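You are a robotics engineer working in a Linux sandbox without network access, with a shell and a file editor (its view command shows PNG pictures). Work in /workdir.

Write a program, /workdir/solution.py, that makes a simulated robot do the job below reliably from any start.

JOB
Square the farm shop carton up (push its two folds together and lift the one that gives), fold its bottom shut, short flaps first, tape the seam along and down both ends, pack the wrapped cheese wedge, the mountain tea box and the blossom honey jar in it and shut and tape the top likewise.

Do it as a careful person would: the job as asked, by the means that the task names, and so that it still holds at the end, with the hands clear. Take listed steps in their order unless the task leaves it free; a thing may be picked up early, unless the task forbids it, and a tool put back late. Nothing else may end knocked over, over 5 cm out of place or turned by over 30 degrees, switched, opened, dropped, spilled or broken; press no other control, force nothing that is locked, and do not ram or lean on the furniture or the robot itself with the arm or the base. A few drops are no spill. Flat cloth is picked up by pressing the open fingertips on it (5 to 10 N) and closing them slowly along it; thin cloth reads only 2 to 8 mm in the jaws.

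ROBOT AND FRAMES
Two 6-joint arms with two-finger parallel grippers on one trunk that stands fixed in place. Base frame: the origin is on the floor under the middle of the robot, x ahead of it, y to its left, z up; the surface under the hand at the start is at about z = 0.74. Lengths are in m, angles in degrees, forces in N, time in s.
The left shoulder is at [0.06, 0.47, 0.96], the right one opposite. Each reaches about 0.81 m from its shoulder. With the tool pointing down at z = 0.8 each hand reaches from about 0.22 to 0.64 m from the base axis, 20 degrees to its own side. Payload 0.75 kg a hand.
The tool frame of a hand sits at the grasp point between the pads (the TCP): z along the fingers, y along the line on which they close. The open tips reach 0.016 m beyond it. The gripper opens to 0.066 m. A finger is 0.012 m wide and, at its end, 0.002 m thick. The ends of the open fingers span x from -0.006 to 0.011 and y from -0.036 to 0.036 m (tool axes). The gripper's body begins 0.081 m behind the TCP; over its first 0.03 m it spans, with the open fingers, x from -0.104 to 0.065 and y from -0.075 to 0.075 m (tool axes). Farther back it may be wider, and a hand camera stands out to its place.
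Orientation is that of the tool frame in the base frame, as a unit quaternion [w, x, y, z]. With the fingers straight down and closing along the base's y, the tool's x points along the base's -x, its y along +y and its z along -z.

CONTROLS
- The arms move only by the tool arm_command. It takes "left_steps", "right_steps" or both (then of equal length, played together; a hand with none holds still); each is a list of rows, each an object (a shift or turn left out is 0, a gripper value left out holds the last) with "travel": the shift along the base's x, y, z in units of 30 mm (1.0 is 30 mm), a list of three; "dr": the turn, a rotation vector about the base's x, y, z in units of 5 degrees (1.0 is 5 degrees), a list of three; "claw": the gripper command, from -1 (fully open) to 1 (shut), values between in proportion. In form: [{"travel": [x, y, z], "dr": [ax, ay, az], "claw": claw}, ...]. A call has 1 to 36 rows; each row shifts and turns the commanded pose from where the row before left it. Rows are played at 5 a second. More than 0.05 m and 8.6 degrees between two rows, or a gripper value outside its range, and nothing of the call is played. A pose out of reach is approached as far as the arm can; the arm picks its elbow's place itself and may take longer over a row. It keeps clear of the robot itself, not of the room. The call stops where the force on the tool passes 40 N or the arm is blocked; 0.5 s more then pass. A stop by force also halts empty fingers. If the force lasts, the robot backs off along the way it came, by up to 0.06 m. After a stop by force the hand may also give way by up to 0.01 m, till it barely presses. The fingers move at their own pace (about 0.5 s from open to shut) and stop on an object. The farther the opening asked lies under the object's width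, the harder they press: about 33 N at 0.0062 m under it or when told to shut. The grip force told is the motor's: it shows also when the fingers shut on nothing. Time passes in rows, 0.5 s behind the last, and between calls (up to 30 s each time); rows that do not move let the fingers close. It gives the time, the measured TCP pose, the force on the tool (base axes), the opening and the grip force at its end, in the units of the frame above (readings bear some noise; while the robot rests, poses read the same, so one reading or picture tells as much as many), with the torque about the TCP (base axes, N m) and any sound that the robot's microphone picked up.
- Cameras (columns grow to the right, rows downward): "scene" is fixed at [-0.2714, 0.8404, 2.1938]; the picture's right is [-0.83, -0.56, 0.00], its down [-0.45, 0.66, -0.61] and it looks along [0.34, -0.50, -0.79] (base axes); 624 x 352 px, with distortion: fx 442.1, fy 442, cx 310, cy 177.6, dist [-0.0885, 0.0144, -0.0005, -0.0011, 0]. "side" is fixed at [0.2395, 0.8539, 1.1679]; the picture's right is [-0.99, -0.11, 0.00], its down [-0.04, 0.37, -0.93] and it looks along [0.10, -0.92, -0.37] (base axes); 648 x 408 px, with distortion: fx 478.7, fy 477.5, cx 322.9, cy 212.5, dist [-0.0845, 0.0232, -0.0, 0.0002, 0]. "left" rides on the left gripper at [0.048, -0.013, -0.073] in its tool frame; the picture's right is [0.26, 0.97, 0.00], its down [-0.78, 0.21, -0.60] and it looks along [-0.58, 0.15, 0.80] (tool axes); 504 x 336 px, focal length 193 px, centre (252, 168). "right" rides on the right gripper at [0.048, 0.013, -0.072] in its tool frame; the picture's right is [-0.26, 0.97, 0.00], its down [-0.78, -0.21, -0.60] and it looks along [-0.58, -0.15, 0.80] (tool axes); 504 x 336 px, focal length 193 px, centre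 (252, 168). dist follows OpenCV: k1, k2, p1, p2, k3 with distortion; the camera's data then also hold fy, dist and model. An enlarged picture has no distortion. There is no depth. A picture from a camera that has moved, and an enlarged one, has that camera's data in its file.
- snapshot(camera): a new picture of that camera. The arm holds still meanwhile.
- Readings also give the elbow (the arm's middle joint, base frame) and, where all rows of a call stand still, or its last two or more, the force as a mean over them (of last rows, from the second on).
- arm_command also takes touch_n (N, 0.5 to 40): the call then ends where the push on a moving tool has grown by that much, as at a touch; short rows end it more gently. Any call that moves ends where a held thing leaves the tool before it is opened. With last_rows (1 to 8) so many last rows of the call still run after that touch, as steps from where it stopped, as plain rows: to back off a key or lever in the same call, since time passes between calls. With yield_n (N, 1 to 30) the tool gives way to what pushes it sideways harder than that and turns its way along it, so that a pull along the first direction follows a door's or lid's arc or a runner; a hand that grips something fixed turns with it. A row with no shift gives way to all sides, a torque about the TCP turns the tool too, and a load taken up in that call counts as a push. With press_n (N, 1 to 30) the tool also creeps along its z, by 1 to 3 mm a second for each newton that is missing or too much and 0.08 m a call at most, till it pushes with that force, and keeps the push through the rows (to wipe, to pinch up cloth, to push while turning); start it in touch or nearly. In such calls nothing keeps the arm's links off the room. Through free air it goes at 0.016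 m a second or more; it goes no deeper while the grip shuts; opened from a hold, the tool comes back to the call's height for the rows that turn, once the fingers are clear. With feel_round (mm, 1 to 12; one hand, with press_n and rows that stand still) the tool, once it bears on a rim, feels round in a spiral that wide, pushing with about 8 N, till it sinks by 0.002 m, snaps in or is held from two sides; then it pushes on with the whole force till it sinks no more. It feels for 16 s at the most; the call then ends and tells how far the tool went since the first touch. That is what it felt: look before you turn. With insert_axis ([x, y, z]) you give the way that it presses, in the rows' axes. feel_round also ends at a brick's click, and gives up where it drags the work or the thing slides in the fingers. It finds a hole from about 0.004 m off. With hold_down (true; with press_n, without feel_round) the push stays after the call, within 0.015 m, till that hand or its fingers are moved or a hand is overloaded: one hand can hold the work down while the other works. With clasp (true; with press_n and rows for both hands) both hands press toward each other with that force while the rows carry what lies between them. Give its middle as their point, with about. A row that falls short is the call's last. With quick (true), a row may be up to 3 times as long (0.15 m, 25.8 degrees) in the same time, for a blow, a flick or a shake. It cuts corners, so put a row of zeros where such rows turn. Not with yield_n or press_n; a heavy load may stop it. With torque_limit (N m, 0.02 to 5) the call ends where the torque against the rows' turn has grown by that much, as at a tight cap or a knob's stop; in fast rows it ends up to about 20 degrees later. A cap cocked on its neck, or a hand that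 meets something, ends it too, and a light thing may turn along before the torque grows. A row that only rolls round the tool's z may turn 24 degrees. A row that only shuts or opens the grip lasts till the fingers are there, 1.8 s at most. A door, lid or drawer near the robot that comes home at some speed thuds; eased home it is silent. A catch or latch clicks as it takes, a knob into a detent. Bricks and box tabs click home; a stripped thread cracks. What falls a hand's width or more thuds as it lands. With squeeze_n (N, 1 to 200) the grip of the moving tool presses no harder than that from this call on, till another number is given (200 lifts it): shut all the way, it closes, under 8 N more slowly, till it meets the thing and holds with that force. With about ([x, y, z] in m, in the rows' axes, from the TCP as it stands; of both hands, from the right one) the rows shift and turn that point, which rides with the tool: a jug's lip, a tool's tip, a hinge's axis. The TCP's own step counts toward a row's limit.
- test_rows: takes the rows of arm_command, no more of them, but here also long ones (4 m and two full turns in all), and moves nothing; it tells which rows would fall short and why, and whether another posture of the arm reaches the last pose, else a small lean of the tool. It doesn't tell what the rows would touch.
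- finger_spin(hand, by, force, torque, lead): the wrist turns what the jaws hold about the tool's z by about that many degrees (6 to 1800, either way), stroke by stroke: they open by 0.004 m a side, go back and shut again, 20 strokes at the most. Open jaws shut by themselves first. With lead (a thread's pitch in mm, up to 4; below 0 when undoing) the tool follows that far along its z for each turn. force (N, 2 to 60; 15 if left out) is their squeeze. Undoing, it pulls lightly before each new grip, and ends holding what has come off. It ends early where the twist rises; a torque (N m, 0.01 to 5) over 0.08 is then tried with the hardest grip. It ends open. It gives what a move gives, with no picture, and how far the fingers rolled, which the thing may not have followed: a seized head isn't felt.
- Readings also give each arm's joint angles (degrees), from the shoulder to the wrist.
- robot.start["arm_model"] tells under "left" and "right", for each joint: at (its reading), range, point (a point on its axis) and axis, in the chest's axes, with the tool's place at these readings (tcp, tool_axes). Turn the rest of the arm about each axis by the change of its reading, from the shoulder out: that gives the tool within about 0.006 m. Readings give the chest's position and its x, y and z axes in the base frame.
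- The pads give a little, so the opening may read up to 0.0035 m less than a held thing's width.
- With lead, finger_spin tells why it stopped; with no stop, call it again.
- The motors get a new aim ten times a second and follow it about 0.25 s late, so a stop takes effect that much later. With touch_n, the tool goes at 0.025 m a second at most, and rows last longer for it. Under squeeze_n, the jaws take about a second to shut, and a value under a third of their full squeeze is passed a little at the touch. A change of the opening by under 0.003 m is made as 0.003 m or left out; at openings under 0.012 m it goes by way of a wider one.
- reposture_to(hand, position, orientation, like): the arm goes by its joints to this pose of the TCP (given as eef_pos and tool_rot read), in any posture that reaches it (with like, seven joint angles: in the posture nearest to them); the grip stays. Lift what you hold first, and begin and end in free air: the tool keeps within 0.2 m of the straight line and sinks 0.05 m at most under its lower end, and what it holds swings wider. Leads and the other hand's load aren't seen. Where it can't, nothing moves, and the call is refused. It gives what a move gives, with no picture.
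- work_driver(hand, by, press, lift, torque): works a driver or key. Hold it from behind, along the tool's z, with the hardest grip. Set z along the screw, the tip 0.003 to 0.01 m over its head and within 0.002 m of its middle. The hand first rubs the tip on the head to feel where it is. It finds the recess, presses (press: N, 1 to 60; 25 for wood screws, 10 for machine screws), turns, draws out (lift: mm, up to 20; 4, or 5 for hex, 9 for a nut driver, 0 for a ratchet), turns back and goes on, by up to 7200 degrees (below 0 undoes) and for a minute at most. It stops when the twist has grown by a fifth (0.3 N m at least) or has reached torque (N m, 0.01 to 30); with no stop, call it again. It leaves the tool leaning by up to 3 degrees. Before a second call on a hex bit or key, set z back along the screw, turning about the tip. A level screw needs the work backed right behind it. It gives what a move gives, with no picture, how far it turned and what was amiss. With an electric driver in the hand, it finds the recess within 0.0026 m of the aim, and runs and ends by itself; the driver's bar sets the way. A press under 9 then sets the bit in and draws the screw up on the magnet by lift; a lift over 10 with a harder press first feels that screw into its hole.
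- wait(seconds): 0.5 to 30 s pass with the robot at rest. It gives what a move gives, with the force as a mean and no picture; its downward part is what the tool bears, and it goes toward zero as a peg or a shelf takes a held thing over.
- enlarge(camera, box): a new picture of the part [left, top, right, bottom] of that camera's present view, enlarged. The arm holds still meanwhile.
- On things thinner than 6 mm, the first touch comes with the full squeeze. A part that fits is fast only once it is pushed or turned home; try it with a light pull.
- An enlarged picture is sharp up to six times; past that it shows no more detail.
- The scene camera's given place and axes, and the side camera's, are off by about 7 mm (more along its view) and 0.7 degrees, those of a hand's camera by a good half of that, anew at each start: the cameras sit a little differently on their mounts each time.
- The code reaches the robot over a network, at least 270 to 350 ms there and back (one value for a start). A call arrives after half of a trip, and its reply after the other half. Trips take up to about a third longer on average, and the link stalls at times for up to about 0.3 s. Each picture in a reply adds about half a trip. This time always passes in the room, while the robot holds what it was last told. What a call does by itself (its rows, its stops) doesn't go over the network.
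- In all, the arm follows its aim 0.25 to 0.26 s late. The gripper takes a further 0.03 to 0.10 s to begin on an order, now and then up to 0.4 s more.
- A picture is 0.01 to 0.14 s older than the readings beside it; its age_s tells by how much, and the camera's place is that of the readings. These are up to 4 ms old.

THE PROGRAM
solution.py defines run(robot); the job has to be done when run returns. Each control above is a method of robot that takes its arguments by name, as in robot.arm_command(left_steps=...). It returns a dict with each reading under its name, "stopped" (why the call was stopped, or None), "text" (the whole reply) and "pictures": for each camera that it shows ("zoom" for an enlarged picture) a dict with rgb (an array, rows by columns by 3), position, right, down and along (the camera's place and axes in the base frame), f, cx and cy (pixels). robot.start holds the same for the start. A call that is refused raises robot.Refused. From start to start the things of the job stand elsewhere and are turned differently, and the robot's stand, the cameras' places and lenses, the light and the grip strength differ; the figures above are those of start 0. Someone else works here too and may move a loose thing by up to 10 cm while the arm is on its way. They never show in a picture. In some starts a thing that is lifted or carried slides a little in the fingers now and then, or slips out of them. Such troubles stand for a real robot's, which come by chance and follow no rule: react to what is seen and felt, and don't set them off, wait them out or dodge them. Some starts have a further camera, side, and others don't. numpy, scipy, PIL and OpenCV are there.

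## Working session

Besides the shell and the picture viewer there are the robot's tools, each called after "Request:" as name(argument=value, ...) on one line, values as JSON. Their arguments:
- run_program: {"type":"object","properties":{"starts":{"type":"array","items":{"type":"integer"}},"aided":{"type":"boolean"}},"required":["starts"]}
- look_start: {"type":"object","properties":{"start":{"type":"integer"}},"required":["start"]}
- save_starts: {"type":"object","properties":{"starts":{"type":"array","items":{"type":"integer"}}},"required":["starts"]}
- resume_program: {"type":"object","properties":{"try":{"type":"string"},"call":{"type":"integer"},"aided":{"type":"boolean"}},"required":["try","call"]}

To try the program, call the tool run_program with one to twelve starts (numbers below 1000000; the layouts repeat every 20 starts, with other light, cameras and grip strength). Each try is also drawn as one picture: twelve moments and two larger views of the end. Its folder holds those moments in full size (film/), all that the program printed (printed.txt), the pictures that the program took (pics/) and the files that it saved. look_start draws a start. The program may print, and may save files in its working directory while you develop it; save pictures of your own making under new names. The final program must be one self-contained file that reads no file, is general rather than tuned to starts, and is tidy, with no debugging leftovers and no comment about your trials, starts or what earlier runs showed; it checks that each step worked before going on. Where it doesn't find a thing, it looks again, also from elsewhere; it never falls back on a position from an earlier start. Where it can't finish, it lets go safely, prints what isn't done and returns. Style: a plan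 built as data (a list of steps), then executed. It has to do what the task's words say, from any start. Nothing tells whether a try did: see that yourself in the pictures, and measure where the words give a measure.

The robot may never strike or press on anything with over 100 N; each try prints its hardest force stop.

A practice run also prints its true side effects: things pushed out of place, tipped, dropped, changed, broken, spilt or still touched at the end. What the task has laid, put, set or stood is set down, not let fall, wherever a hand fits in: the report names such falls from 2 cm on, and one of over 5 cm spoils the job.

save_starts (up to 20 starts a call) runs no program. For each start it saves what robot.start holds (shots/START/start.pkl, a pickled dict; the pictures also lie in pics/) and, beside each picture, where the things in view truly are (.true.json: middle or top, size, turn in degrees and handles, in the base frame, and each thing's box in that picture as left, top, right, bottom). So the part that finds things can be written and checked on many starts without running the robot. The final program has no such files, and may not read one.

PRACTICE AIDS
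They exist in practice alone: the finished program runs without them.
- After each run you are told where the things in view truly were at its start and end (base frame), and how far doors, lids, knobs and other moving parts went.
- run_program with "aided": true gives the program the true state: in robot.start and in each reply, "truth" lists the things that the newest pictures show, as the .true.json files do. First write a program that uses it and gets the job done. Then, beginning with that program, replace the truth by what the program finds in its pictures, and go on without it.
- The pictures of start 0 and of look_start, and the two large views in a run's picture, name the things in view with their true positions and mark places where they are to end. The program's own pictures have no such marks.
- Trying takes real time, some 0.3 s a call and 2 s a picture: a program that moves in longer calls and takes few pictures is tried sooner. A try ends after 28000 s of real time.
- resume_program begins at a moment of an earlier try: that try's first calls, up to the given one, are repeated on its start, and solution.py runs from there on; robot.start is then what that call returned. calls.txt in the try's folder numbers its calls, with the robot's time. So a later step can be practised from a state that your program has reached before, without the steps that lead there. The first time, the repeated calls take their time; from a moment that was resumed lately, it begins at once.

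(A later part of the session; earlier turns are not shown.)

```bash
cd /workdir; cat src/a_geom.py src/b_arms.py
```

```text
"""Squares, tapes, packs and closes the farm shop carton with a two-armed robot.

The robot calibrates its arms on the flat carton, finds every thing by fitting a model's outline
to the pictures of its hand cameras, and works through PLAN, checking each step as it goes.
Lengths are in metres, angles in degrees, forces in newtons.
"""
import itertools
import re
from dataclasses import dataclass, field, replace
from functools import partial

import cv2
import numpy as np
from scipy.ndimage import binary_fill_holes, map_coordinates
from scipy.optimize import least_squares
from scipy.spatial import ConvexHull
from scipy.spatial.transform import Rotation


class Failed(Exception):
    """A step could not be done, or its check showed that it had not worked."""


# ---------------------------------------------------------------------------------------------
# Geometry
# ---------------------------------------------------------------------------------------------

X, Y, Z = np.eye(3)
DOWN = np.diag([-1.0, 1.0, -1.0])       # fingers straight down, closing along y
TABLE = 0.74
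SIDES = {"left": 1, "right": -1}


def vec(*values):
    return np.array(values, float)


def sin(angle):
    return np.sin(np.radians(angle))


def cos(angle):
    return np.cos(np.radians(angle))


def norm(v):
    return float(np.linalg.norm(v))


def wrap(angle, period=360):
    return (angle + period / 2) % period - period / 2


def heading(v):
    return float(np.degrees(np.arctan2(v[1], v[0])))


def rx(angle):
    c, s = cos(angle), sin(angle)
    return np.array([[1, 0, 0], [0, c, -s], [0, s, c]])


def ry(angle):
    c, s = cos(angle), sin(angle)
    return np.array([[c, 0, s], [0, 1, 0], [-s, 0, c]])


def rz(angle):
    c, s = cos(angle), sin(angle)
    return np.array([[c, -s, 0], [s, c, 0], [0, 0, 1]])


def turn(rotation_vector):
    return cv2.Rodrigues(np.radians(np.asarray(rotation_vector, float)))[0]


def turn_of(matrix):
    return np.degrees(Rotation.from_matrix(matrix).as_rotvec())


def leaning(toward, tilt, yaw):
    """A hand turned by yaw whose fingers lean from the vertical by tilt, toward a heading."""
    return turn(tilt * vec(sin(toward), -cos(toward), 0)) @ rz(yaw) @ DOWN


def block(*ranges):
    return np.array(list(itertools.product(*ranges)), float)


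def rounded(xs, ys, zs, radius):
    """A block with rounded edges."""
    ball = block((-1, 0, 1), (-1, 0, 1), (-1, 0, 1))
    ball = ball[ball.any(1)]
    cores = block(*((low + radius, high - radius) for low, high in (xs, ys, zs)))
    points = (cores[:, None] + radius * ball / np.linalg.norm(ball, axis=1, keepdims=True)).reshape(-1, 3)
    return points[ConvexHull(points).vertices]


def drum(x, y, radius, zs, corners=24):
    angles = np.arange(corners) * 360 / corners
    return np.array([[x + radius * cos(a), y + radius * sin(a), z] for z in zs for a in angles])


@dataclass(frozen=True)
class Pose:
    """A pose of a tool; as a waypoint it may also set the opening and a force to push with."""
    p: np.ndarray
    R: np.ndarray
    opening: float = None
    push: np.ndarray = field(default_factory=lambda: np.zeros(3))

    def __add__(self, shift):
        return replace(self, p=self.p + shift)

    def __matmul__(self, inner):
        return replace(inner, p=self.place(inner.p), R=self.R @ inner.R)

    def but(self, **changes):
        return replace(self, **changes)

    def place(self, points):
        return np.asarray(points) @ self.R.T + self.p

    def back(self, distance):
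        return self + self.R[:, 2] * -distance

    @property
    def inverted(self):
        return Pose(-self.p @ self.R, self.R.T)


# ---------------------------------------------------------------------------------------------
# The arms' kinematics and the shape of a hand
# ---------------------------------------------------------------------------------------------

SHOULDER = {"left": vec(0.06, 0.47, 0.96), "right": vec(0.06, -0.47, 0.96)}
JOINT_SIGN = {"left": vec(-1, 1, 1, -1, 1, -1), "right": np.ones(6)}
UPPER_ARM, FOREARM, HAND = vec(0.0596, 0, 0.3), 0.3, 0.1997
EASY_RANGE = vec((-120, 120), (-40, 66), (28, 146), (-160, 160), (13, 112), (-162, 162))
STRETCH = 0.6                           # the farthest that a wrist gets from its shoulder
WIDE = 0.066
TIP = vec(0.0025, 0, 0.016)             # midway between the two fingertips
HAND_POINTS = np.concatenate([
    block([-0.003, 0.008], [-0.035, 0.035], [0.016]),                   # fingertips
    block([-0.012, 0.016], [-0.044, 0.044], [-0.006]),
    block([-0.024, 0.024], [-0.059, 0, 0.059], [-0.04]),                # knuckles
    block([-0.03, 0.03], [-0.076, -0.038, 0, 0.038, 0.076], [-0.078]),  # rail
    block([-0.115, -0.07], [-0.022, 0.022], [-0.1, -0.143]),            # camera bracket
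    block([-0.035, 0.035], [-0.035, 0.035], [-0.14, -0.2])])            # wrist
HAND_CAMERA = block([0.065], [-0.026, 0.026], [-0.081])


def chain(side, q):
    """The tool's pose, and a point on each joint's axis with that axis, for joint angles q."""
    base = rz(q[0])
    upper = base @ ry(q[1])
    fore = upper @ ry(q[2] - 90)
    rolled = fore @ rx(q[3])
    hand = rolled @ ry(q[4])
    shoulder = SHOULDER[side]
    elbow = shoulder + upper @ UPPER_ARM
    wrist = elbow + fore[:, 0] * FOREARM
    pose = Pose(wrist + hand[:, 0] * HAND, hand @ rx(q[5]) @ ry(90))
    points = np.array([shoulder, shoulder, elbow, wrist, wrist, wrist])
    return pose, points, np.array([Z, base[:, 1], base[:, 1], fore[:, 0], rolled[:, 1], hand[:, 0]])


def forward(side, q):
    return chain(side, q)[0]


def inverse(side, pose):
    """The joint angles for a pose, with the elbow up and the wrist bent down; None if too far."""
    w = pose.p - pose.R[:, 2] * HAND - SHOULDER[side]
    out, upper = np.hypot(w[0], w[1]), norm(UPPER_ARM)
    spread = (upper ** 2 + w @ w - FOREARM ** 2) / (2 * upper * norm(w))
    if spread > 1:
        return None
    slant = np.degrees(np.arctan2(out, w[2]) - np.arccos(spread))
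    q1, q2 = heading(w), slant - heading(UPPER_ARM[[2, 0]])
    pitch = heading([out - upper * sin(slant), upper * cos(slant) - w[2]])
    m = (rz(q1) @ ry(pitch)).T @ pose.R @ ry(-90)
    q5 = np.degrees(np.arccos(np.clip(m[0, 0], -1, 1)))
    return vec(q1, q2, pitch + 90 - q2, heading([-m[2, 0], m[1, 0]]), q5, heading([m[0, 2], m[0, 1]]))


def reachable(side, *poses):
    """Whether the arm takes these poses with room to spare in every joint."""
    joints = [inverse(side, pose) for pose in poses]
    return all(q is not None and (q > EASY_RANGE[:, 0]).all() and (q < EASY_RANGE[:, 1]).all()
               for q in joints)


def tips_at(point, R, spot=TIP, **more):
    """The pose that puts a spot of the hand, by default between the fingertips, on a point."""
    return Pose(np.asarray(point, float) - R @ spot, R, **more)


def lowest(pose):
    return pose.place(HAND_POINTS)[:, 2].min()


def raised(side, pose, height):
    """The pose lifted till no part of the hand is below a height, and drawn in to stay in reach."""
    pose = pose + Z * max(0, height - lowest(pose))
    outward = (pose.back(HAND).p - SHOULDER[side]) * (1, 1, 0)
    rise = pose.back(HAND).p[2] - SHOULDER[side][2]
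    return pose + outward * min(0, np.sqrt(max(STRETCH ** 2 - rise ** 2, 0)) / norm(outward) - 1)


# ---------------------------------------------------------------------------------------------
# Moving the arms
# ---------------------------------------------------------------------------------------------

JOINT_PLAY = vec(0.16, 0.56, 0.48, 0.19, 0.24, 0.18)    # degrees by which a joint trails its order
JOINT_SAG = vec(0, 0.09, 0.07, 0.5, 0.4, 1.0)           # degrees per N m of the arm's own weight
JOINT_GIVE = vec(0.45, 0.2, 0.2, 0.6, 0.55, 0.8)        # degrees per N m of a load or a push
ROWS_PER_CALL = 36

# An arm's errors: its joints' offsets, its base's tilt and shift, its camera's turn and shift.
OFFSETS, BASE_TILT, BASE_SHIFT = slice(0, 6), slice(6, 8), slice(8, 11)
CAMERA_TURN, CAMERA_SHIFT = slice(11, 14), slice(14, 17)
ERROR_SPREAD = np.r_[2, 0.5, 0.5, 3, 3, 3, [0.25] * 2, [0.003] * 3, [0.35] * 3, [0.003] * 3]


def true_pose(side, joints, errors):
    tool, tilt = forward(side, joints + errors[OFFSETS]), turn([*errors[BASE_TILT], 0])
    return Pose(SHOULDER[side] + errors[BASE_SHIFT] + tilt @ (tool.p - SHOULDER[side]), tilt @ tool.R)


def true_joints(side, pose, errors):
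    back = turn([*errors[BASE_TILT], 0]).T
    return inverse(side, Pose(SHOULDER[side] + back @ (pose.p - SHOULDER[side] - errors[BASE_SHIFT]),
                              back @ pose.R))


def joint_torques(side, q, forces):
    """The torque on each joint from (point, force, number of joints that carry it) entries."""
    _, points, axes = chain(side, q)
    torques = np.zeros(6)
    for point, force, carried_by in forces:
        torques[:carried_by] += (axes * np.cross(point - points, force)).sum(1)[:carried_by]
    return torques


def own_weight(side, q):
    pose, (shoulder, _, elbow, wrist, _, _), _ = chain(side, q)
    masses = [(0.3 * shoulder + 0.7 * elbow, 0.8, 2), (0.65 * elbow + 0.35 * wrist, 0.32, 3),
              (0.2 * elbow + 0.8 * wrist, 0.41, 4), (pose.place([0, 0, -0.16]), 0.12, 5),
              (pose.place([-0.02, 0, -0.09]), 0.6, 6)]
    return joint_torques(side, q, [(at, -9.81 * mass * Z, n) for at, mass, n in masses])


class Arm:
    """One arm: turns true poses into orders, allowing for its joints' offsets, play and give."""

    def __init__(self, side, start):
        self.side = side
        self.errors = np.zeros_like(ERROR_SPREAD)
        self.load = (0.0, TIP)          # mass in the hand, and where it acts
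        self.contact = TIP              # where pushes act
        self.take_reading(start)
        self.restart()
        self.order = forward(side, self.joints - JOINT_SAG * own_weight(side, self.joints))
        self.camera = mounting(self, start["pictures"][side])

    def take_reading(self, reply):
        side = self.side
        w, x, y, z = reply[side + "_tool_rot"]
        self.read = Pose(vec(*reply[side + "_eef_pos"]), Rotation.from_quat([x, y, z, w]).as_matrix())
        self.joints = np.delete(vec(*reply[side + "_joint angles"]), 2) * JOINT_SIGN[side]
        self.opening = reply[side + "_grip_width"]

    def restart(self):
        """After a stop the robot takes the pose that it has reached as its order."""
        self.order, self.aim = self.read, self.pose
        self.drag, self.trim = np.zeros(6), np.zeros(6)

    @property
    def pose(self):
        return true_pose(self.side, self.joints, self.errors)

    @property
    def lag(self):
        """How far the tool is from where it was sent."""
        return self.pose.p - self.aim.p

    def correct(self, share):
        error = np.r_[self.lag, turn_of(self.pose.R @ self.aim.R.T)]
        if norm(error[:3]) < 0.04:
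            self.trim -= share * error

    def row_to(self, target):
        """The row that takes the tool to a nearby true pose."""
        side = self.side
        before, q = true_joints(side, self.aim, self.errors), true_joints(side, target, self.errors)
        if q is None:
            raise Failed(f"a pose is out of the {side} arm's reach")
        if before is not None:
            self.drag = np.clip(self.drag + wrap(q - before) / 0.3, -1, 1)
        mass, middle = self.load
        effort = joint_torques(side, q, [(target.place(self.contact), target.push, 6),
                                         (target.place(middle), 9.81 * mass * Z, 6)])
        wanted = forward(side, q - self.errors[OFFSETS] + JOINT_PLAY * self.drag
                         - JOINT_SAG * own_weight(side, q) + JOINT_GIVE * effort)
        shift = wanted.p + self.trim[:3] - self.order.p
        spin = turn_of(turn(self.trim[3:]) @ wanted.R @ self.order.R.T)
        shift *= min(1, 0.049 / (norm(shift) + 1e-9))
        spin *= min(1, 8.5 / (norm(spin) + 1e-9))
        self.order, self.aim = Pose(self.order.p + shift, turn(spin) @ self.order.R), target
        row = {"travel": (shift / 0.03).tolist(), "dr": (spin / 5).tolist()}
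        if target.opening is not None:
            row["claw"] = claw(target.opening)
        return row


def mounting(arm, picture):
    """The pose of a hand's camera in its tool frame."""
    tool = forward(arm.side, arm.joints)
    axes = Rotation.from_matrix(np.array([picture[key] for key in ("right", "down", "along")]).T)
    return Pose(tool.R.T @ (picture["position"] - tool.p), tool.R.T @ axes.as_matrix())


def claw(opening):
    return float(np.clip(1 - 2 * opening / WIDE, -1, 1))


def between(a, b, share):
    return Pose(a.p + (b.p - a.p) * share, turn(turn_of(b.R @ a.R.T) * share) @ a.R, b.opening,
                a.push + (b.push - a.push) * share)


class Rig:
    """Both arms and the robot's controls."""

    def __init__(self, robot):
        self.robot = robot
        self.arms = {side: Arm(side, robot.start) for side in SIDES}
        self.heard = ""

    def __getitem__(self, side):
        return self.arms[side]

    def send(self, control, **arguments):
        """Calls a control; returns whether it ran to its end."""
        try:
            reply = getattr(self.robot, control)(**arguments)
        except self.robot.Refused as refusal:
            raise Failed(f"the robot refused a call: {refusal}")
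        for arm in self.arms.values():
            arm.take_reading(reply)
        self.heard += reply["text"].partition("heard")[2].partition("\n")[0]
        return not reply["stopped"] and "out of reach" not in reply["text"]

    def move(self, *ways, step=0.03, swing=7, rest=0, free=0.5, must=True):
        """Moves in straight lines through waypoints, each a dict of poses by side.

        step and swing limit each row, and rest adds rows that stand still. free is the share of
        the remaining error that later moves make up for: 0 where a hand touches something.
        Returns whether the move ran to its end; with must, a stop is a failure.
        """
        last = {side: self[side].aim for way in ways for side in way}
        rows = []
        for way in ways:
            count = max(1, *(int(np.ceil(max(norm(pose.p - last[side].p) / step,
                                             norm(turn_of(pose.R @ last[side].R.T)) / swing) - 1e-6))
                             for side, pose in way.items()))
            rows += [{side: between(last[side], way.get(side, last[side]), k / count) for side in last}
                     for k in range(1, count + 1)]
            last.update(way)
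        if any(true_joints(side, pose, self[side].errors) is None for row in rows for side, pose in row.items()):
            raise Failed("a move leads out of the arms' reach")
        rows += [last] * rest
        for first in range(0, len(rows), ROWS_PER_CALL):
            steps = {side + "_steps": [self[side].row_to(row[side])
                                       for row in rows[first:first + ROWS_PER_CALL]] for side in last}
            if not self.send("arm_command", **steps):
                for side in last:
                    self[side].restart()
                if must:
                    raise Failed("an arm was stopped on its way")
                return False
        for side in last:
            self[side].correct(free)
        return True

    def travel(self, targets, above=0.0, free=0.5):
        """Swings by the joints to far poses, with the hands no lower than at either end of the way.

        Each hand first rises to the height `above`, and comes down from there at the end.
        """
        starts = {side: self[side].aim for side in targets}
        high = [{side: raised(side, pose, above) for side, pose in end.items()} for end in (starts, targets)]
        ends = {side: [inverse(side, end[side]) for end in high] for side in targets}
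        if any(q is None for pair in ends.values() for q in pair):
            raise Failed("a pose is out of the arms' reach")
        count = int(max(np.abs(b - a).max() for a, b in ends.values()) / 5) + 1
        ways = [{side: pose.but(opening=None, push=np.zeros(3)) for side, pose in high[0].items()}]
        for k in range(1, count + 1):
            ways.append({})
            for side, (a, b) in ends.items():
                pose = forward(side, a + (b - a) * k / count)
                floor = min(lowest(end[side]) for end in high)
                ways[-1][side] = raised(side, pose.but(opening=targets[side].opening), floor)
        ways += [{side: between(high[1][side], pose, k / 10) for side, pose in targets.items()}
                 for k in range(1, 10) if any(high[1][side].p[2] > pose.p[2] + 0.1 for side, pose in targets.items())]
        self.move(*ways, targets, step=0.03, swing=8, rest=2, free=free)

    def grip(self, side, opening, squeeze=200):
        """Sets the opening, waits for the fingers and returns the opening that they reached."""
        rows = [{"claw": claw(opening)}] + [{}] * (2 if opening else 6)
        for _ in range(3):
            if self.send("arm_command", **{side + "_steps": rows}, squeeze_n=squeeze):
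                break
            self[side].restart()
        return self[side].opening

    def wait(self, seconds):
        self.send("wait", seconds=seconds)

    def look(self, side):
        return View(self[side], self.robot.snapshot(camera=side)["pictures"][side])
```

```bash
cd /workdir; cat src/c_vision.py
```

```text
# ---------------------------------------------------------------------------------------------
# Seeing: pictures, and fitting a thing's outline to them
# ---------------------------------------------------------------------------------------------

COLOURS = {     # ranges of hue (degrees) and saturation
    "card": ((24, 39), (0.23, 0.58)),
    "yellow": ((38.5, 70), (0.2, 0.64)),
    "gold": ((33.5, 58), (0.55, 1)),
    "green": ((85, 175), (0.13, 1)),
    "red": ((-15, 14), (0.42, 1)),
    "tape": ((17, 37), (0.57, 1))}
LABELLED = ("yellow", "green")          # things of these colours bear white print
PLATFORM = block([-0.2, 0.19], [-0.66, 0.66], [0.79, 0.835])


class View:
    """A picture from a hand camera, with its colours made neutral and the robot masked out."""

    def __init__(self, arm, picture):
        self.arm, self.joints, self.tool = arm, arm.joints, arm.pose
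        self.on_hand = mounting(arm, picture)
        self.focal, self.centre = picture["f"], vec(picture["cx"], picture["cy"]) - 0.5
        rgb = cv2.GaussianBlur(picture["rgb"].astype(np.float32), (0, 0), 0.6) + 1
        tints = (rgb / rgb.mean(2, keepdims=True))[(rgb.min(2) > 50) & (rgb.max(2) < 235)][::7]
        cast = np.ones(3)
        for within in (0.2, 0.1, 0.05):
            cast = np.median(np.r_[[cast], tints[np.abs(tints - cast).max(1) < within]], axis=0)
        rgb = (rgb / cast).astype(np.float32)
        hue, self.saturation, self.value = cv2.split(cv2.cvtColor(rgb, cv2.COLOR_RGB2HSV))
        self.hue, self.chroma = wrap(hue), rgb - rgb.mean(2, keepdims=True)
        finger = np.r_[block([-0.006, 0.011], [-0.003, 0.005], [0.018]),
                       block([-0.028, 0.028], [0.003, 0.029], [-0.045])] + Y * arm.opening / 2
        self.past_fingers = ~self.cover([self.tool.place(finger), self.tool.place(finger * (1, -1, 1))])
        self.known = self.past_fingers & ~self.cover([PLATFORM]) & (self.value > 35)
        self.maps = {}

    def camera(self, errors=None):
        """The camera's true pose, by the arm's known errors or by trial ones."""
        errors = self.arm.errors if errors is None else errors
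        tool = true_pose(self.arm.side, self.joints, errors)
        return Pose(tool.place(self.on_hand.p + errors[CAMERA_SHIFT]),
                    tool.R @ turn(errors[CAMERA_TURN]) @ self.on_hand.R)

    def project(self, points, camera=None):
        camera = camera or self.camera()
        local = (points - camera.p) @ camera.R
        return self.centre + self.focal * local[..., :2] / np.maximum(local[..., 2:], 0.005)

    def on_level(self, pixel, height):
        """The point at a given height that a pixel shows."""
        camera = self.camera()
        ray = camera.R @ np.r_[(pixel - self.centre) / self.focal, 1]
        return camera.p + ray * (height - camera.p[2]) / min(ray[2], -0.01)

    def cover(self, solids, camera=None):
        """The pixels that convex solids cover."""
        camera = camera or self.camera()
        mask = np.zeros(self.value.shape, np.uint8)
        for corners in solids:
            depth = (corners - camera.p) @ camera.R[:, 2] - 0.005
            cuts = [a + (b - a) * da / (da - db) for a, da in zip(corners[depth > 0], depth[depth > 0])
                    for b, db in zip(corners[depth <= 0], depth[depth <= 0])]
            if depth.max() > 0:
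                pixels = self.project(np.array([*corners[depth > 0], *cuts]), camera)
                cv2.fillConvexPoly(mask, cv2.convexHull(np.int32(pixels * 4)), 1, shift=2)
        return mask > 0

    def with_glare(self, mask):
        """Adds the small bright patches that border on a mask, since bare metal mirrors the lamps."""
        least = np.where(self.hue > 33, max(195, 1.2 * np.median(self.value)), 228)
        _, patches = cv2.connectedComponents(cv2.medianBlur(((self.value > least) & ~mask).astype(np.uint8), 3))
        near = cv2.dilate(mask.astype(np.uint8), np.ones((7, 7)))
        sizes, borders = np.bincount(patches.ravel()), np.bincount(patches.ravel(), near.ravel())
        glare = ((borders > 0.5 * np.sqrt(sizes)) & (sizes < 3500))[patches]
        return cv2.morphologyEx((mask | glare).astype(np.uint8), cv2.MORPH_CLOSE, np.ones((3, 3))) > 0

    def evidence(self, colour):
        """For each pixel 1 where it has the colour, -1 where it has not and 0 where it is hidden."""
        if colour not in self.maps:
            hues, saturations = COLOURS[colour]
            mask = ((hues[0] < self.hue) & (self.hue < hues[1]) & (self.value > (25 if colour == "red" else 42))
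                    & (saturations[0] < self.saturation) & (self.saturation <= saturations[1]))
            mask = cv2.medianBlur(mask.astype(np.uint8), 3) > 0
            if colour == "gold":
                mask = self.with_glare(mask)
            if colour in LABELLED:
                mask = binary_fill_holes(mask)
            telling = (self.value > 65 * (colour != "red")) & ((self.value < 240) | (colour not in LABELLED))
            self.maps[colour] = np.where(mask, 1, -1 * telling).astype(np.float32) * self.known
        return self.maps[colour]


def sample(image, pixels):
    return map_coordinates(image, [pixels[..., 1], pixels[..., 0]], order=1)


def outline(view, parts, camera):
    """Points on the outline of convex parts: the two corners that each lies between, its share of
    the way from one to the other, its outward normal in the picture and its part's colour."""
    rows, first = [], 0
    covers = {colour: view.cover([c for other, c in parts if other == colour], camera).astype(np.float32)
              for colour in {colour for colour, _ in parts}}
    for colour, corners in parts:
        pixels = view.project(corners, camera)
        hull = cv2.convexHull(pixels.astype(np.float32), returnPoints=False)[:, 0]
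        ahead = (corners - camera.p) @ camera.R[:, 2] > 0.01
        for a, b in zip(hull, np.roll(hull, -1)):
            side = pixels[b] - pixels[a]
            count = min(int(norm(side) / 6 + 0.7), 60) * (ahead[a] and ahead[b])
            rows += [(first + a, first + b, (k + 0.5) / count, side[1] / norm(side), -side[0] / norm(side),
                      list(COLOURS).index(colour)) for k in range(count)]
        first += len(corners)
    rows = np.array(rows).reshape(-1, 6)
    beyond = view.project(points_of(rows, parts), camera) + 3 * rows[:, 3:5]
    for colour, cover in covers.items():
        rows[(rows[:, 5] == list(COLOURS).index(colour)) & (sample(cover, beyond) > 0.5), 5] = -1
    return rows[rows[:, 5] >= 0]


def points_of(rows, parts):
    corners = np.concatenate([corners for _, corners in parts])
    a, b, share = corners[rows[:, 0].astype(int)], corners[rows[:, 1].astype(int)], rows[:, 2:3]
    return a + (b - a) * share


def match_edges(view, parts, camera, reach):
    """The outline's points that have an edge of their colour within reach (pixels), where those
    edges lie, and how many points are in plain sight."""
    rows = outline(view, parts, camera)
    pixels, normals = view.project(points_of(rows, parts), camera), rows[:, 3:5]
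    steps = np.arange(-reach - 3, reach + 4)
    lines = pixels[:, None] + steps[:, None] * normals[:, None]
    profile = np.zeros(lines.shape[:2])
    for k in np.unique(rows[:, 5]):
        profile[rows[:, 5] == k] = sample(view.evidence(list(COLOURS)[int(k)]), lines[rows[:, 5] == k])
    pairs = (profile[:, 1:] + profile[:, :-1]) / 2
    strength = np.minimum(pairs[:, :-5], -pairs[:, 5:])
    best = (np.minimum(strength, 0.7) - 0.2 * np.abs(steps[3:-3]) / reach).argmax(1)
    found = strength[np.arange(len(rows)), best] > 0.5
    near = steps[3:-3][best, None] + np.arange(-3.5, 3.6, 0.5)
    lines = pixels[:, None] + near[..., None] * normals[:, None]
    tones = np.stack([sample(view.chroma[..., k], lines) for k in range(3)], axis=2)
    change = np.linalg.norm(tones[:, 2:] - tones[:, :-2], axis=2)
    weight = np.maximum(change - 0.5 * change.max(1, keepdims=True, initial=0), 0) + 1e-9
    edges = pixels + normals * ((weight * near[:, 1:-1]).sum(1) / weight.sum(1))[:, None]
    in_sight = np.abs(profile[:, [reach, -reach - 1]]).min(1) > 0.9
    return rows[found], edges[found], int((in_sight | found).sum())


@dataclass
class Fit:
    values: np.ndarray
    matched: np.ndarray     # by view: points of the outline that lie on an edge
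    in_sight: np.ndarray    # by view: points of the outline that are not hidden

    @property
    def support(self):
        return self.matched.sum() / (self.in_sight.sum() + 5)


def fit_outline(views, shape, guess, spread, reaches=(14, 7, 3), cameras=None):
    """Adjusts the values of shape(values), a list of (colour, corners), till its outline lies on
    the views' edges. spread says how far each value is likely to be from its guess."""
    fixed = [view.camera() for view in views]
    cameras = cameras or (lambda _: fixed)
    guess, spread = np.asarray(guess, float), np.asarray(spread, float)

    def misses(scaled):
        values = guess + scaled * spread
        parts = shape(values)
        return [((view.project(points_of(rows, parts), camera) - edges) * rows[:, 3:5]).sum(1)
                for view, camera, (rows, edges, _) in zip(views, cameras(values), matches)]

    def costs(scaled):
        pixels = np.concatenate(misses(scaled))
        return np.r_[pixels / (1 + (pixels / slack) ** 2) ** 0.35, 2 * scaled]

    scaled = np.zeros(len(guess))
    for reach in reaches:
        values, slack = guess + scaled * spread, reach / 3
        parts = shape(values)
        matches = [match_edges(view, parts, camera, reach) for view, camera in zip(views, cameras(values))]
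        scaled = least_squares(costs, scaled, max_nfev=5).x
    return Fit(guess + scaled * spread, np.array([(np.abs(m) < 1.5).sum() for m in misses(scaled)]),
               np.array([count for _, _, count in matches]))


def covered(views, parts):
    """The evidence for the parts' colours in all the pixels that they cover."""
    return np.concatenate([view.evidence(colour)[view.cover([c for other, c in parts if other == colour])]
                           for view in views for colour in {colour for colour, _ in parts}])


def overlap(views, parts):
    evidence = covered(views, parts)
    return evidence.sum() / (np.abs(evidence).sum() + 100)


def blobs(view, colour, height):
    """Where over the table the larger patches of a colour lie, if they are at a given height."""
    _, _, stats, middles = cv2.connectedComponentsWithStats((view.evidence(colour) > 0).astype(np.uint8))
    order = [k for k in np.argsort(-stats[:, 4]) if k and stats[k, 4] > 60]
    spots = [view.on_level(middles[k], height) for k in order]
    return [spot[:2] for spot in spots if 0.15 < spot[0] < 0.8 and -0.9 < spot[1] < 0.55][:5]


# ---------------------------------------------------------------------------------------------
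# The things of the job
# ---------------------------------------------------------------------------------------------

LENGTH, WIDTH, FLAP, BOARD = 0.22, 0.15, 0.075, 0.003       # the carton's inner measures
LONG_HINGE, SHORT_HINGE = 0.051, 0.047                      # from its middle along its height
FLAT = 2.3                                                  # its corner's angle while it lies flat
UPRIGHT, BOTTOM_UP = 0.7925, 0.8665                         # its middle's height, on its bottom or on flaps
LYING = np.array([Y, Z, X]).T


def carton_parts(frame, corner, upper=(0, 0, 0, 0), lower=0):
    """The carton's walls and flaps. The frame's x is along its length and z toward the upper flaps,
    whose angles are given in the order -y, +x, +y, -x; corner is the angle between its walls."""
    across = vec(-cos(corner), sin(corner), 0) * WIDTH / 2
    posts = [s * X * LENGTH / 2 + t * across for s, t in ((-1, -1), (1, -1), (1, 1), (-1, 1))]
    solids = []
    for k, angle in enumerate(upper):
        start, end = posts[k], posts[(k + 1) % 4]
        length, hinge = norm(end - start), (LONG_HINGE, SHORT_HINGE)[k % 2]
        wall = Pose(start, rz(heading(end - start)))
        solids.append(wall.place(block([0, length], [-BOARD, 0], [-hinge, hinge])))
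        flap = block([BOARD, length - BOARD], [-BOARD / 2, BOARD / 2], [0, FLAP])
        for end, fold in ((1, angle), (-1, lower)):
            solids.append(wall.place((flap @ rx(fold) + vec(0, -BOARD / 2, hinge)) * (1, 1, end)))
    return [("card", frame.place(solid)) for solid in solids]


def lying_frame(x, y, yaw, corner):
    return Pose(vec(x, y, TABLE + BOARD + sin(corner) * WIDTH / 2), rz(yaw) @ LYING)


def lying_carton(values):
    return carton_parts(lying_frame(*values), values[3])


def table_frame(place):
    return Pose(vec(place[0], place[1], TABLE), rz(place[2]))


@dataclass(eq=False)
class Thing:
    """A rigid thing on the table; its place is its x, y and yaw."""
    name: str
    parts: list                 # (colour, corners) in its own frame; it is spotted by the first
    turns: range                # the yaws from which it is fitted
    room: np.ndarray            # half its length, half its width, and its height
    grip: np.ndarray = None     # where the TCP holds it, in its own frame
    grip_turns: tuple = None    # the hand's yaws about it
    grip_width: float = None

    def shape(self, place):
        return self.posed(table_frame(place))

    def posed(self, frame):
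        return [(colour, frame.place(corners)) for colour, corners in self.parts]

    def footprint(self, place):
        return table_frame(place).place(block(np.linspace(-1, 1, 7), (-1, 0, 1), [0]) * self.room)

    def touches(self, place, points, margin):
        frame = table_frame(place)
        return bool((np.abs((points - frame.p) @ frame.R) < self.room + margin).all(1).any())


CHEESE = Thing("cheese wedge", [("yellow", np.r_[block([-0.0595], [-0.0265, 0.0265], [0, 0.038]),
                                                 block([0.0595], [-0.012, 0.012], [0, 0.038])])],
               range(0, 360, 20), vec(0.06, 0.026, 0.04), vec(-0.008, 0, 0.03), (0, 180), 0.04)
TEA = Thing("tea box", [("green", block([-0.0545, 0.0545], [-0.0255, 0.0255], [0, 0.039]))],
            range(0, 180, 20), vec(0.055, 0.026, 0.04), vec(0, 0, 0.03), (0, 180), 0.051)
JAR = Thing("honey jar", [("gold", drum(0, 0, 0.021, [0.043, 0.062]))],
            range(1), vec(0.026, 0.026, 0.062), vec(0, 0, 0.05), tuple(range(0, 360, 30)), 0.043)
HANDLE = rounded((-0.192, -0.0575), (-0.039, -0.015), (0.012, 0.046), 0.006)
GUN = Thing("tape gun", [("red", drum(0, 0, 0.0364, [0.053, 0.054])), ("tape", drum(0, 0, 0.0538, [0.004, 0.054])),
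                         ("red", HANDLE)],
            range(0, 360, 15), vec(0.19, 0.075, 0.06), vec(-0.0817, -0.027, 0.019), (180, 187, 173, 194), 0.023)
FLAT_CARTON = Thing("flat carton", [(colour, corners - Z * TABLE) for colour, corners in lying_carton((0, 0, 0, FLAT))],
                    range(-90, 90, 15), vec(0.127, 0.187, 0.012))
GOODS = (CHEESE, TEA, JAR)
ROLLER = vec(0.1053, -0.0618, 0.029)    # the middle of the gun's roller, in the gun's frame
ROLLER_RADIUS, ROLLER_HALF = 0.012, 0.025


def likely_places(views, thing):
    """Rough places of a thing, by how well it would cover patches of its colour, the best first."""
    colour, corners = thing.parts[0]
    shifts = block(*[(-0.05, 0, 0.05) if thing is FLAT_CARTON else [0]] * 2, [0])
    places = [np.r_[spot, yaw] + shift for spot in blobs(views[0], colour, TABLE + corners[:, 2].mean())
              for shift in shifts for yaw in thing.turns]
    scores = np.array([covered(views, thing.shape(place)).sum() for place in places])
    return [places[k] for k in np.argsort(-scores)[:5] if scores[k] > 0]


def search(views, thing, known=None):
    """The place of a thing as the views show it, or None if its outline has too little support.
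    Of yaws that look alike, it gives the one nearest to that of a known place."""
    def shape(values):
        return thing.posed(table_frame(values) + Z * values[3])

    def filled(fit):
        return overlap(views, [part for part in shape(fit.values) if part[0] == thing.parts[0][0]])

    guesses = likely_places(views, thing) + ([] if known is None else [known])
    fits = [fit_outline(views, shape, np.r_[place, 0], (0.05, 0.05, 30, 0.003), (20, 10, 5, 3)) for place in guesses]
    least = 0.55 if known is None else 0.35
    fits = [fit for fit in fits if fit.support > least and filled(fit) > 0.3 and abs(fit.values[3]) < 0.012]
    if not fits:
        return None
    x, y, yaw, _ = max(fits, key=lambda fit: (3 * fit.matched - fit.in_sight).sum()).values
    near = 0 if known is None else known[2]
    return vec(x, y, near + wrap(yaw - near, thing.turns.stop - thing.turns.start))


def calibrate(rig, views, guess):
    """Finds both arms' errors, and the flat carton's place, from views of that carton."""
    def errors(values, side):
        return values[3:].reshape(2, -1)[list(SIDES).index(side)]

    fit = fit_outline(views, FLAT_CARTON.shape,
                      np.r_[guess, 0 * ERROR_SPREAD, 0 * ERROR_SPREAD],
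                      np.r_[0.05, 0.05, 10, ERROR_SPREAD, ERROR_SPREAD], (40, 25, 15, 8, 4, 3, 3),
                      lambda values: [view.camera(errors(values, view.arm.side)) for view in views])
    for side in SIDES:
        rig[side].errors = errors(fit.values, side)
        rig[side].aim = rig[side].pose
    return fit


# ---------------------------------------------------------------------------------------------
# Choosing where to look from
# ---------------------------------------------------------------------------------------------

GAZE = ry(-16)                          # its z is the middle of what a hand camera sees past the fingers
PARK = {side: Pose(vec(0.3, 0.42 * s, 1.06), rz(-10 * s) @ DOWN, WIDE) for side, s in SIDES.items()}


def looking_at(arm, target, distance, toward, tilt, yaw):
    """The pose in which a hand's camera sees a target along a line that leans toward a heading."""
    sight = leaning(toward, tilt, yaw)
    return tips_at(target - sight[:, 2] * distance, sight @ GAZE.T, arm.camera.p, opening=WIDE)


def viewpoints(arm, target, distances, floor, tilts=(8, 25, 42), near=0.2, far=0.56):
    """All poses on a coarse grid from which a hand's camera has a clear view of a target."""
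    poses = []
    for way in itertools.product(distances, range(0, 360, 30), tilts, range(0, 360, 30)):
        pose = looking_at(arm, target, *way)
        points = pose.place(HAND_POINTS)
        if (points[:, 2].min() > floor and points[:, 0].max() < far and pose.place(arm.camera.p)[0] > near
                and reachable(arm.side, pose)):
            poses.append(pose)
    return poses


def nearest(side, poses):
    """The pose whose posture is nearest to the parked one."""
    parked = inverse(side, PARK[side])
    return min(poses, key=lambda pose: norm(inverse(side, pose) - parked))


def most_varied(arm, poses, count):
    """So many of the poses, starting with the nearest, that their joint angles differ most."""
    joints = np.array([inverse(arm.side, pose) for pose in poses])
    gaps = np.linalg.norm((joints[:, None] - joints) * (1.5, 1.5, 1.5, 1, 1, 0.5), axis=2)
    chosen = [int(np.abs(joints - arm.joints).max(1).argmin())]
    while len(chosen) < count:
        chosen.append(int(gaps[chosen].min(0).argmax()))
    tour = [chosen.pop(0)]
    while chosen:
        tour.append(chosen.pop(gaps[tour[-1], chosen].argmin()))
    return [poses[k] for k in tour]
```

```bash
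cd /workdir; cat src/d1_find.py src/d2_goods.py
```

```text
# ---------------------------------------------------------------------------------------------
# Steps: finding the things
# ---------------------------------------------------------------------------------------------

@dataclass
class Held:
    """A thing in a hand."""
    side: str
    thing: Thing
    pose: Pose                  # in the tool frame
    taken_from: np.ndarray      # its place on the table


class Job:
    """What the steps share: the arms, and what has been seen of the things."""

    def __init__(self, robot):
        self.rig = Rig(robot)
        self.places = {}            # of the things that lie on the table
        self.held = None
        self.lying = None           # the lying carton's place, and the angle between its walls
        self.carton = None          # the standing carton's middle, with x along its seam and z up
        self.flaps = (0, 0, 0, 0)   # the angles of its upper flaps
        self.colour_inside = {}     # by thing: how much of its colour the carton showed without it
        self.gun_home = None        # the place where the tape gun is to be put back
        self.gun_left = None        # where it was seen once back; if it moves on, someone else did that
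        self.gun_grip = None        # the grip in which it was taken
        self.taped_to = None        # how far along the seam the tape has been laid
        self.sounds = []            # what the tape has been heard to do
        self.stuck = False          # whether it has been heard under the pressed roller
        self.nudge = None           # what feeling and listening have added to the roller's aim


LOOKOUTS = {
    FLAT_CARTON: [(0.36, -0.22), (0.42, -0.1), (0.38, -0.4)],
    GUN: [(0.38, -0.52), (0.33, -0.68), (0.52, -0.55), (0.35, -0.35)],
    **dict.fromkeys(GOODS, [(0.4, 0.17), (0.42, 0), (0.33, 0.3), (0.54, 0.2), (0.3, 0.06), (0.55, 0)])}
ALOFT = 1.01                    # a hand above this height is clear of all that is on the table
SQUARING_PLACE = vec(0.378, -0.08, 0)
WORK_PLACE, WORK_YAW = vec(0.36, -0.015, 0), -18


def look_at(rig, side, spot, distance=0.44, floor=ALOFT):
    """A hand's view of a spot on the table."""
    poses = viewpoints(rig[side], vec(spot[0], spot[1], TABLE), (distance, distance + 0.06), floor)
    if not poses:
        raise Failed(f"the {side} hand has no view of the table there")
    rig.travel({side: nearest(side, poses)}, above=floor)
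    return rig.look(side)


def find(job, *things):
    """Looks from one lookout after another till it has seen where the things are."""
    missing = list(things)
    side = "left" if things[0] in GOODS else "right"
    for spot in LOOKOUTS[things[0]]:
        view = look_at(job.rig, side, spot)
        for thing in list(missing):
            place = search([view], thing)
            if place is not None and side == "right":
                place = search([look_at(job.rig, side, place, 0.34, 0.93), view], thing)
            if place is not None:
                job.places[thing] = place
                missing.remove(thing)
        if not missing:
            return
    raise Failed("not found: the " + " and the ".join(thing.name for thing in missing))


def calibrate_arms(job):
    """Views the flat carton in many postures; how it seems to shift tells each arm's errors."""
    rig = job.rig
    rig.travel(PARK, above=ALOFT)
    for spot in LOOKOUTS[FLAT_CARTON]:
        guesses = likely_places([look_at(rig, "right", spot)], FLAT_CARTON)
        if not guesses:
            continue
        views, target = [], vec(max(guesses[0][0], 0.35), guesses[0][1], TABLE)
        for side in ("right", "left"):
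            for pose in most_varied(rig[side], viewpoints(rig[side], target, (0.3, 0.38, 0.46, 0.54), 0.9), 9):
                rig.travel({side: pose})
                views.append(rig.look(side))
            rig.travel({side: PARK[side]})
        fit = calibrate(rig, views, max(guesses, key=lambda g: covered(views, FLAT_CARTON.shape(g)).sum()))
        if fit.support > 0.7:
            job.places[FLAT_CARTON], job.lying = fit.values[:3], np.r_[fit.values[:3], FLAT]
            return
    raise Failed("the flat carton was not seen well enough")


def watch(rig, sides=SIDES):
    """Lifts the hands to where their cameras overlook the carton, and returns their views."""
    rig.travel({side: looking_at(rig[side], vec(0.37, -0.03, 0.86), 0.42, -70 * SIDES[side], 33, -60 * SIDES[side])
                for side in sides}, above=ALOFT)
    return [rig.look(side) for side in sides]


def fit_carton(views, shape, guesses, spread):
    """The carton's values from the best of some guesses, or from near them if it has been moved."""
    def best_fit(starts):
        return max((fit_outline(views, shape, start, spread, (20, 10, 5, 3)) for start in starts),
                   key=lambda fit: fit.support)

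    fit = best_fit(guesses)
    if fit.support < 0.7:
        shifts = block(np.arange(-3, 4) * 0.035, np.arange(-3, 4) * 0.035, (-40, -20, 0, 20, 40))
        fit = best_fit([fit.values] + [max((np.r_[guess[:3] + shift, guess[3:]] for shift in shifts),
                                           key=lambda start: covered(views, shape(start)).sum())
                                       for guess in guesses])
    if fit.support < 0.5:
        raise Failed("the carton does not look as it should")
    return fit.values


def measure_lying(job):
    """Renews the lying carton's values. It may have been slid to its place, and opened out."""
    def opened(lying, corner):
        return np.r_[table_frame(lying).place(Y * WIDTH * (cos(lying[3]) - cos(corner)) / 2)[:2], lying[2], corner]

    guesses = [opened(lying, corner) for lying in (job.lying, np.r_[SQUARING_PLACE, FLAT]) for corner in (FLAT, 60, 90)]
    job.lying = fit_carton(watch(job.rig), lying_carton, guesses, (0.03, 0.03, 10, 15))


def measure_carton(job, *flaps, sides=SIDES):
    """Renews the standing carton's pose and its upper flaps' angles, from guesses at those; returns
    the views that they were taken from."""
    height = job.carton.p[2]

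    def shape(values):
        frame = Pose(vec(values[0], values[1], height), rz(values[2]))
        return carton_parts(frame, values[3], values[4:], 90 * (height < BOTTOM_UP))

    guesses = [np.r_[job.carton.p[:2], heading(job.carton.R[:, 0]), 90, angles] for angles in flaps or [job.flaps]]
    views = watch(job.rig, sides)
    x, y, yaw, corner, *job.flaps = fit_carton(views, shape, guesses, (0.03, 0.03, 10, 3, 10, 10, 10, 10))
    job.carton = Pose(vec(x, y, height), rz(yaw))
    if abs(corner - 90) > 12:
        raise Failed("the carton does not stand square")
    return views


def look_again(job):
    """Renews what is known of the carton after a step that may have been left half done."""
    if job.carton:
        right, _, left, _ = job.flaps
        measure_carton(job, *((a, short, b, short) for a, b in ((right, left), (55, left), (55, 55), (90, 90))
                              for short in (0, 85)))
    elif job.lying is not None:
        measure_lying(job)


# ---------------------------------------------------------------------------------------------
# Steps: picking things up and making room
# ---------------------------------------------------------------------------------------------

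SHELF = [(0.578, 0.26), (0.252, 0.22), (0.578, 0.168), (0.578, 0.12),   # where the goods wait
         (0.55, 0.275), (0.6, 0.275), (0.578, 0.21), (0.252, 0.19), (0.252, 0.25)]
RELAYS = block((0.4, 0.47, 0.33), (0.05, -0.03, 0.12), [0])[:, :2]      # both hands reach these
ROOM_NEEDED = [(0.22, 0.505, -0.5, 0.135), (0.3, 0.505, 0.135, 0.5)]    # x and y ranges, for the hands
PACKING_LEAN = 15
LEANS = (PACKING_LEAN, 0, 25, -15, 35, 45, 55)
YAWS = (0, 180, 90, 270, 30, 210, 150, 330, 60, 240, 120, 300)
CARRYING = 0.85                                                         # goods pass over each other
OPEN_CARTON = [block([-0.115, 0.115], [-half, half], heights)           # its walls, and its spread flaps
               for half, heights in ((0.08, [-0.06, 0.06]), (0.102, [0.06, 0.085]), (0.122, [0.085, 0.125]))]


def headroom(job):
    return CARRYING if job.carton is None else 0.96


def grips(thing, leans):
    """The poses in which a hand can hold a thing, in the thing's frame."""
    return [Pose(thing.grip, leaning(yaw, lean, yaw), WIDE) for lean in leans for yaw in thing.grip_turns]


def hover(pose):
    return pose.back(0.1) + Z * 0.025


def inside(box, points, margin=0.0):
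    return ((box.min(0) - margin < points) & (points < box.max(0) + margin)).all(1).any()


def meets_carton(frame, points, margin):
    return any(inside(box, frame.inverted.place(points), margin) for box in OPEN_CARTON)


def is_clear(job, thing, points, margin):
    """Whether points keep off the robot's platform, the standing carton and all things but one."""
    return not (inside(PLATFORM, points) or job.carton and meets_carton(job.carton, points, margin)
                or any(other.touches(place, points, margin)
                       for other, place in job.places.items() if other is not thing))


def hand_room(pose):
    return np.concatenate([pose.back(distance).place(HAND_POINTS) for distance in (0, 0.025)])


def can_hold(job, side, thing, place, grip):
    pose = table_frame(place) @ grip
    carried = (hover(pose) @ grip.inverted).place(thing.footprint(np.zeros(3)) - Z * TABLE)
    return (reachable(side, pose, hover(pose)) and lowest(pose) > TABLE + 0.002
            and is_clear(job, thing, hand_room(pose), 0.006) and not inside(PLATFORM, pose.place(HAND_CAMERA), 0.022)
            and (thing is GUN or carried[:, 0].min() > PLATFORM[:, 0].max() + 0.01))


def packing_grip(job, thing, place):
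    """The left hand's best grip for packing a thing, with the carton where it stands or will stand."""
    frame, planned = table_frame(place), Pose(WORK_PLACE + Z * UPRIGHT, rz(WORK_YAW))
    options = [grip for grip in grips(thing, [PACKING_LEAN]) if can_hold(job, "left", thing, place, grip)
               and (job.carton or not meets_carton(planned, hand_room(frame @ grip), 0.018))]
    return min(options, key=lambda grip: abs(inverse("left", frame @ grip)[5]), default=None)


def out_of_the_way(thing, place, slack=0.0):
    x, y, _ = thing.footprint(place).T
    return not any(((x0 + slack < x) & (x < x1 - slack) & (y0 < y) & (y < y1 - slack)).any()
                   for x0, x1, y0, y1 in ROOM_NEEDED)


def ways_to_move(job, side, thing, place):
    """Yields a grip on a thing and a free place to take it to, for one spot after another: on the
    shelf with the left hand, or where the left hand reaches with the right one."""
    def suits(grip, goal):
        if not (is_clear(job, thing, thing.footprint(goal), 0.028) and can_hold(job, side, thing, goal, grip)):
            return False
        if side == "left":
            return out_of_the_way(thing, goal) and packing_grip(job, thing, goal)
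        return any(can_hold(job, "left", thing, goal, other) for other in grips(thing, [PACKING_LEAN]))

    held = [grip for grip in grips(thing, LEANS) if can_hold(job, side, thing, place, grip)]
    for spot in SHELF if side == "left" else RELAYS:
        ways = ((grip, np.r_[spot, yaw]) for yaw in YAWS for grip in held[:8])
        yield from itertools.islice((way for way in ways if suits(*way)), 1)


def shelving(job, waiting):
    """The left hand's moves that bring the most of the waiting goods to the shelf, in their order."""
    best = []
    for thing in waiting:
        place = job.places[thing]
        for grip, goal in list(itertools.islice(ways_to_move(job, "left", thing, place), 3)):
            job.places[thing] = goal
            moves = [("left", thing, grip, goal)] + shelving(job, [other for other in waiting if other is not thing])
            job.places[thing] = place
            if len(moves) == len(waiting):
                return moves
            best = max(best, moves, key=len)
    return best


def pick_up(job, side, thing, grip, squeeze, above):
    """Closes a hand on a thing, looking twice on the way. Returns False, with the thing's place
    renewed, if it was not where it was thought to be or is not between the fingers."""
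    rig, arm = job.rig, job.rig[side]
    rig.travel({side: hover(table_frame(job.places[thing]) @ grip)}, above=above)
    for distance in (0.06, 0.03):
        known, seen = table_frame(job.places[thing]), search([rig.look(side)], thing, job.places[thing])
        if seen is None:
            find(job, thing)
            if norm(job.places[thing][:2] - known.p[:2]) > 0.012:
                return False
            seen = job.places[thing]
            rig.travel({side: hover(known @ grip)}, above=above)
        seen[2] = heading(known.R[:, 0]) + wrap(seen[2] - heading(known.R[:, 0]), thing.turns.stop - thing.turns.start)
        job.places[thing] = seen
        pose = table_frame(seen) @ grip
        if norm(pose.p - (known @ grip).p) > 0.025 or abs(turn_of(pose.R @ (known @ grip).R.T)[2]) > 15:
            return False
        rig.move({side: pose.back(distance)}, rest=2)
    if rig.move({side: pose}, step=0.01, rest=2, free=0, must=False) and norm(arm.lag) < 0.009:
        if abs(rig.grip(side, 0, squeeze) - thing.grip_width) < 0.009:
            job.held = Held(side, thing, grip.inverted, job.places.pop(thing))
            return True
        rig.grip(side, WIDE)
    rig.move({side: hover(pose)})
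    find(job, thing)
    return False


def let_go(job):
    job.rig.grip(job.held.side, WIDE)
    job.rig[job.held.side].load, job.held = (0.0, TIP), None


def fit_held(job, parts, pose, guesses, spread):
    """The values for which pose(*values) shows the held thing as its hand's camera sees it."""
    view = job.rig.look(job.held.side)
    view.known[:] = True                # it lies in front of the fingers

    def shape(values):
        return [(colour, (view.tool @ pose(*values)).place(corners)) for colour, corners in parts]

    fit = max((fit_outline([view], shape, guess, spread, (30, 15, 7, 3)) for guess in guesses),
              key=lambda fit: fit.matched.sum())
    if fit.support < 0.24:
        raise Failed(f"the {job.held.thing.name} is not in the hand as it should be")
    return fit.values


def measure_held(job):
    """Renews the pose in the hand of one of the goods, as it may have slid."""
    def pose(droop, x, y, z):
        return Pose(vec(x, y, z), ry(-droop)) @ job.held.pose

    droop, x, _, z = fit_held(job, job.held.thing.parts, pose, block((0, -8, 8), [0], [0], [0]),
                              (5, 0.01, 0.0015, 0.005))
    job.held.pose = pose(droop, x, 0, np.clip(z / 2, -0.002, 0.008))


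def lift_good(job, side, thing, grip):
    if not pick_up(job, side, thing, grip, 15, headroom(job)):
        return False
    arm = job.rig[side]
    pose, arm.load = arm.aim.but(opening=None), (0.15, np.zeros(3))
    job.rig.move({side: pose + Z * 0.025}, {side: hover(pose)}, step=0.02, free=0)
    return True


def set_down(job, goal):
    """Sets the held one of the goods on the table, and looks where it has come to stand."""
    rig, held = job.rig, job.held
    side, thing = held.side, held.thing
    rig.travel({side: hover(table_frame(goal) @ held.pose.inverted)}, above=headroom(job))
    measure_held(job)
    pose = table_frame(goal) @ held.pose.inverted
    rig.move({side: pose + Z * 0.025}, rest=1)
    rig.move({side: pose}, step=0.007, rest=2, free=0)
    let_go(job)
    rig.move({side: pose.back(0.04)}, {side: hover(pose)}, rest=1)
    seen = search([rig.look(side)], thing, goal)
    if seen is None:
        find(job, thing)
    else:
        job.places[thing] = seen


def can_move(job, thing, place):
    return any(next(ways_to_move(job, side, thing, place), None) for side in SIDES)


def slide_box(job, thing):
    """Draws a box that no hand can grip to where one can, with the fingertips on its top."""
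    rig, place = job.rig, job.places[thing]
    top = vec(place[0], place[1], TABLE + thing.room[2])
    for yaw, tilt, side in itertools.product((0, 45, -45, 90, -90), (25, 35, 45, 55), SIDES):
        toward = heading(top - SHOULDER[side])
        touch = tips_at(top, leaning(toward, tilt, toward + yaw), vec(0.008, 0, 0.016), opening=0.015)
        if not reachable(side, touch, touch + Z * 0.04) or not is_clear(job, thing, touch.place(HAND_POINTS), 0.004):
            continue
        for length, way in itertools.product((0.05, 0.08, 0.11), (180, 150, 210, 120, 240, 90, 270, 60, 30)):
            shift = length * vec(cos(way), sin(way), 0)
            swept = np.concatenate([thing.footprint(place + shift * k / 4) for k in range(1, 5)])
            if (is_clear(job, thing, np.r_[swept, (touch + shift).place(HAND_POINTS)], 0.004)
                    and reachable(side, touch + shift)
                    and all(can_move(job, thing, place + shift * k) for k in (0.8, 1))):
                rig.travel({side: touch + Z * 0.04}, above=headroom(job))
                pressed = (touch + Z * -0.003).but(push=Z * -5)
                rig.move({side: touch + Z * 0.008}, {side: pressed}, {side: pressed + shift},
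                         {side: touch + shift + Z * 0.05}, step=0.008, free=0)
                rig.travel({side: PARK[side]}, above=headroom(job))
                find(job, thing)
                return True
    return False


def set_aside(job, things):
    """Brings goods to where the left hand can fetch them, and where they leave room for the carton."""
    rig = job.rig

    def ready(thing):
        place = job.places[thing]
        return (job.carton or out_of_the_way(thing, place, 0.012)) and packing_grip(job, thing, place)

    for _ in range(12):
        waiting = [thing for thing in things if not ready(thing)]
        if not waiting:
            return
        relays = (("right", thing, *way) for thing in waiting
                  for way in ways_to_move(job, "right", thing, job.places[thing]))
        side, thing, grip, goal = next(itertools.chain(shelving(job, waiting), relays), [None] * 4)
        if side != "left":
            rig.travel(PARK, above=headroom(job))
        if not side:
            if not any(slide_box(job, thing) for thing in waiting if thing is not JAR):
                raise Failed("no hand can get at the " + waiting[0].name)
        elif lift_good(job, side, thing, grip):
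            set_down(job, goal)
        if side == "right":
            rig.travel({side: PARK[side]}, above=headroom(job))
    raise Failed("the goods could not be set aside")


def make_room(job):
    find(job, *GOODS)
    set_aside(job, GOODS)
```

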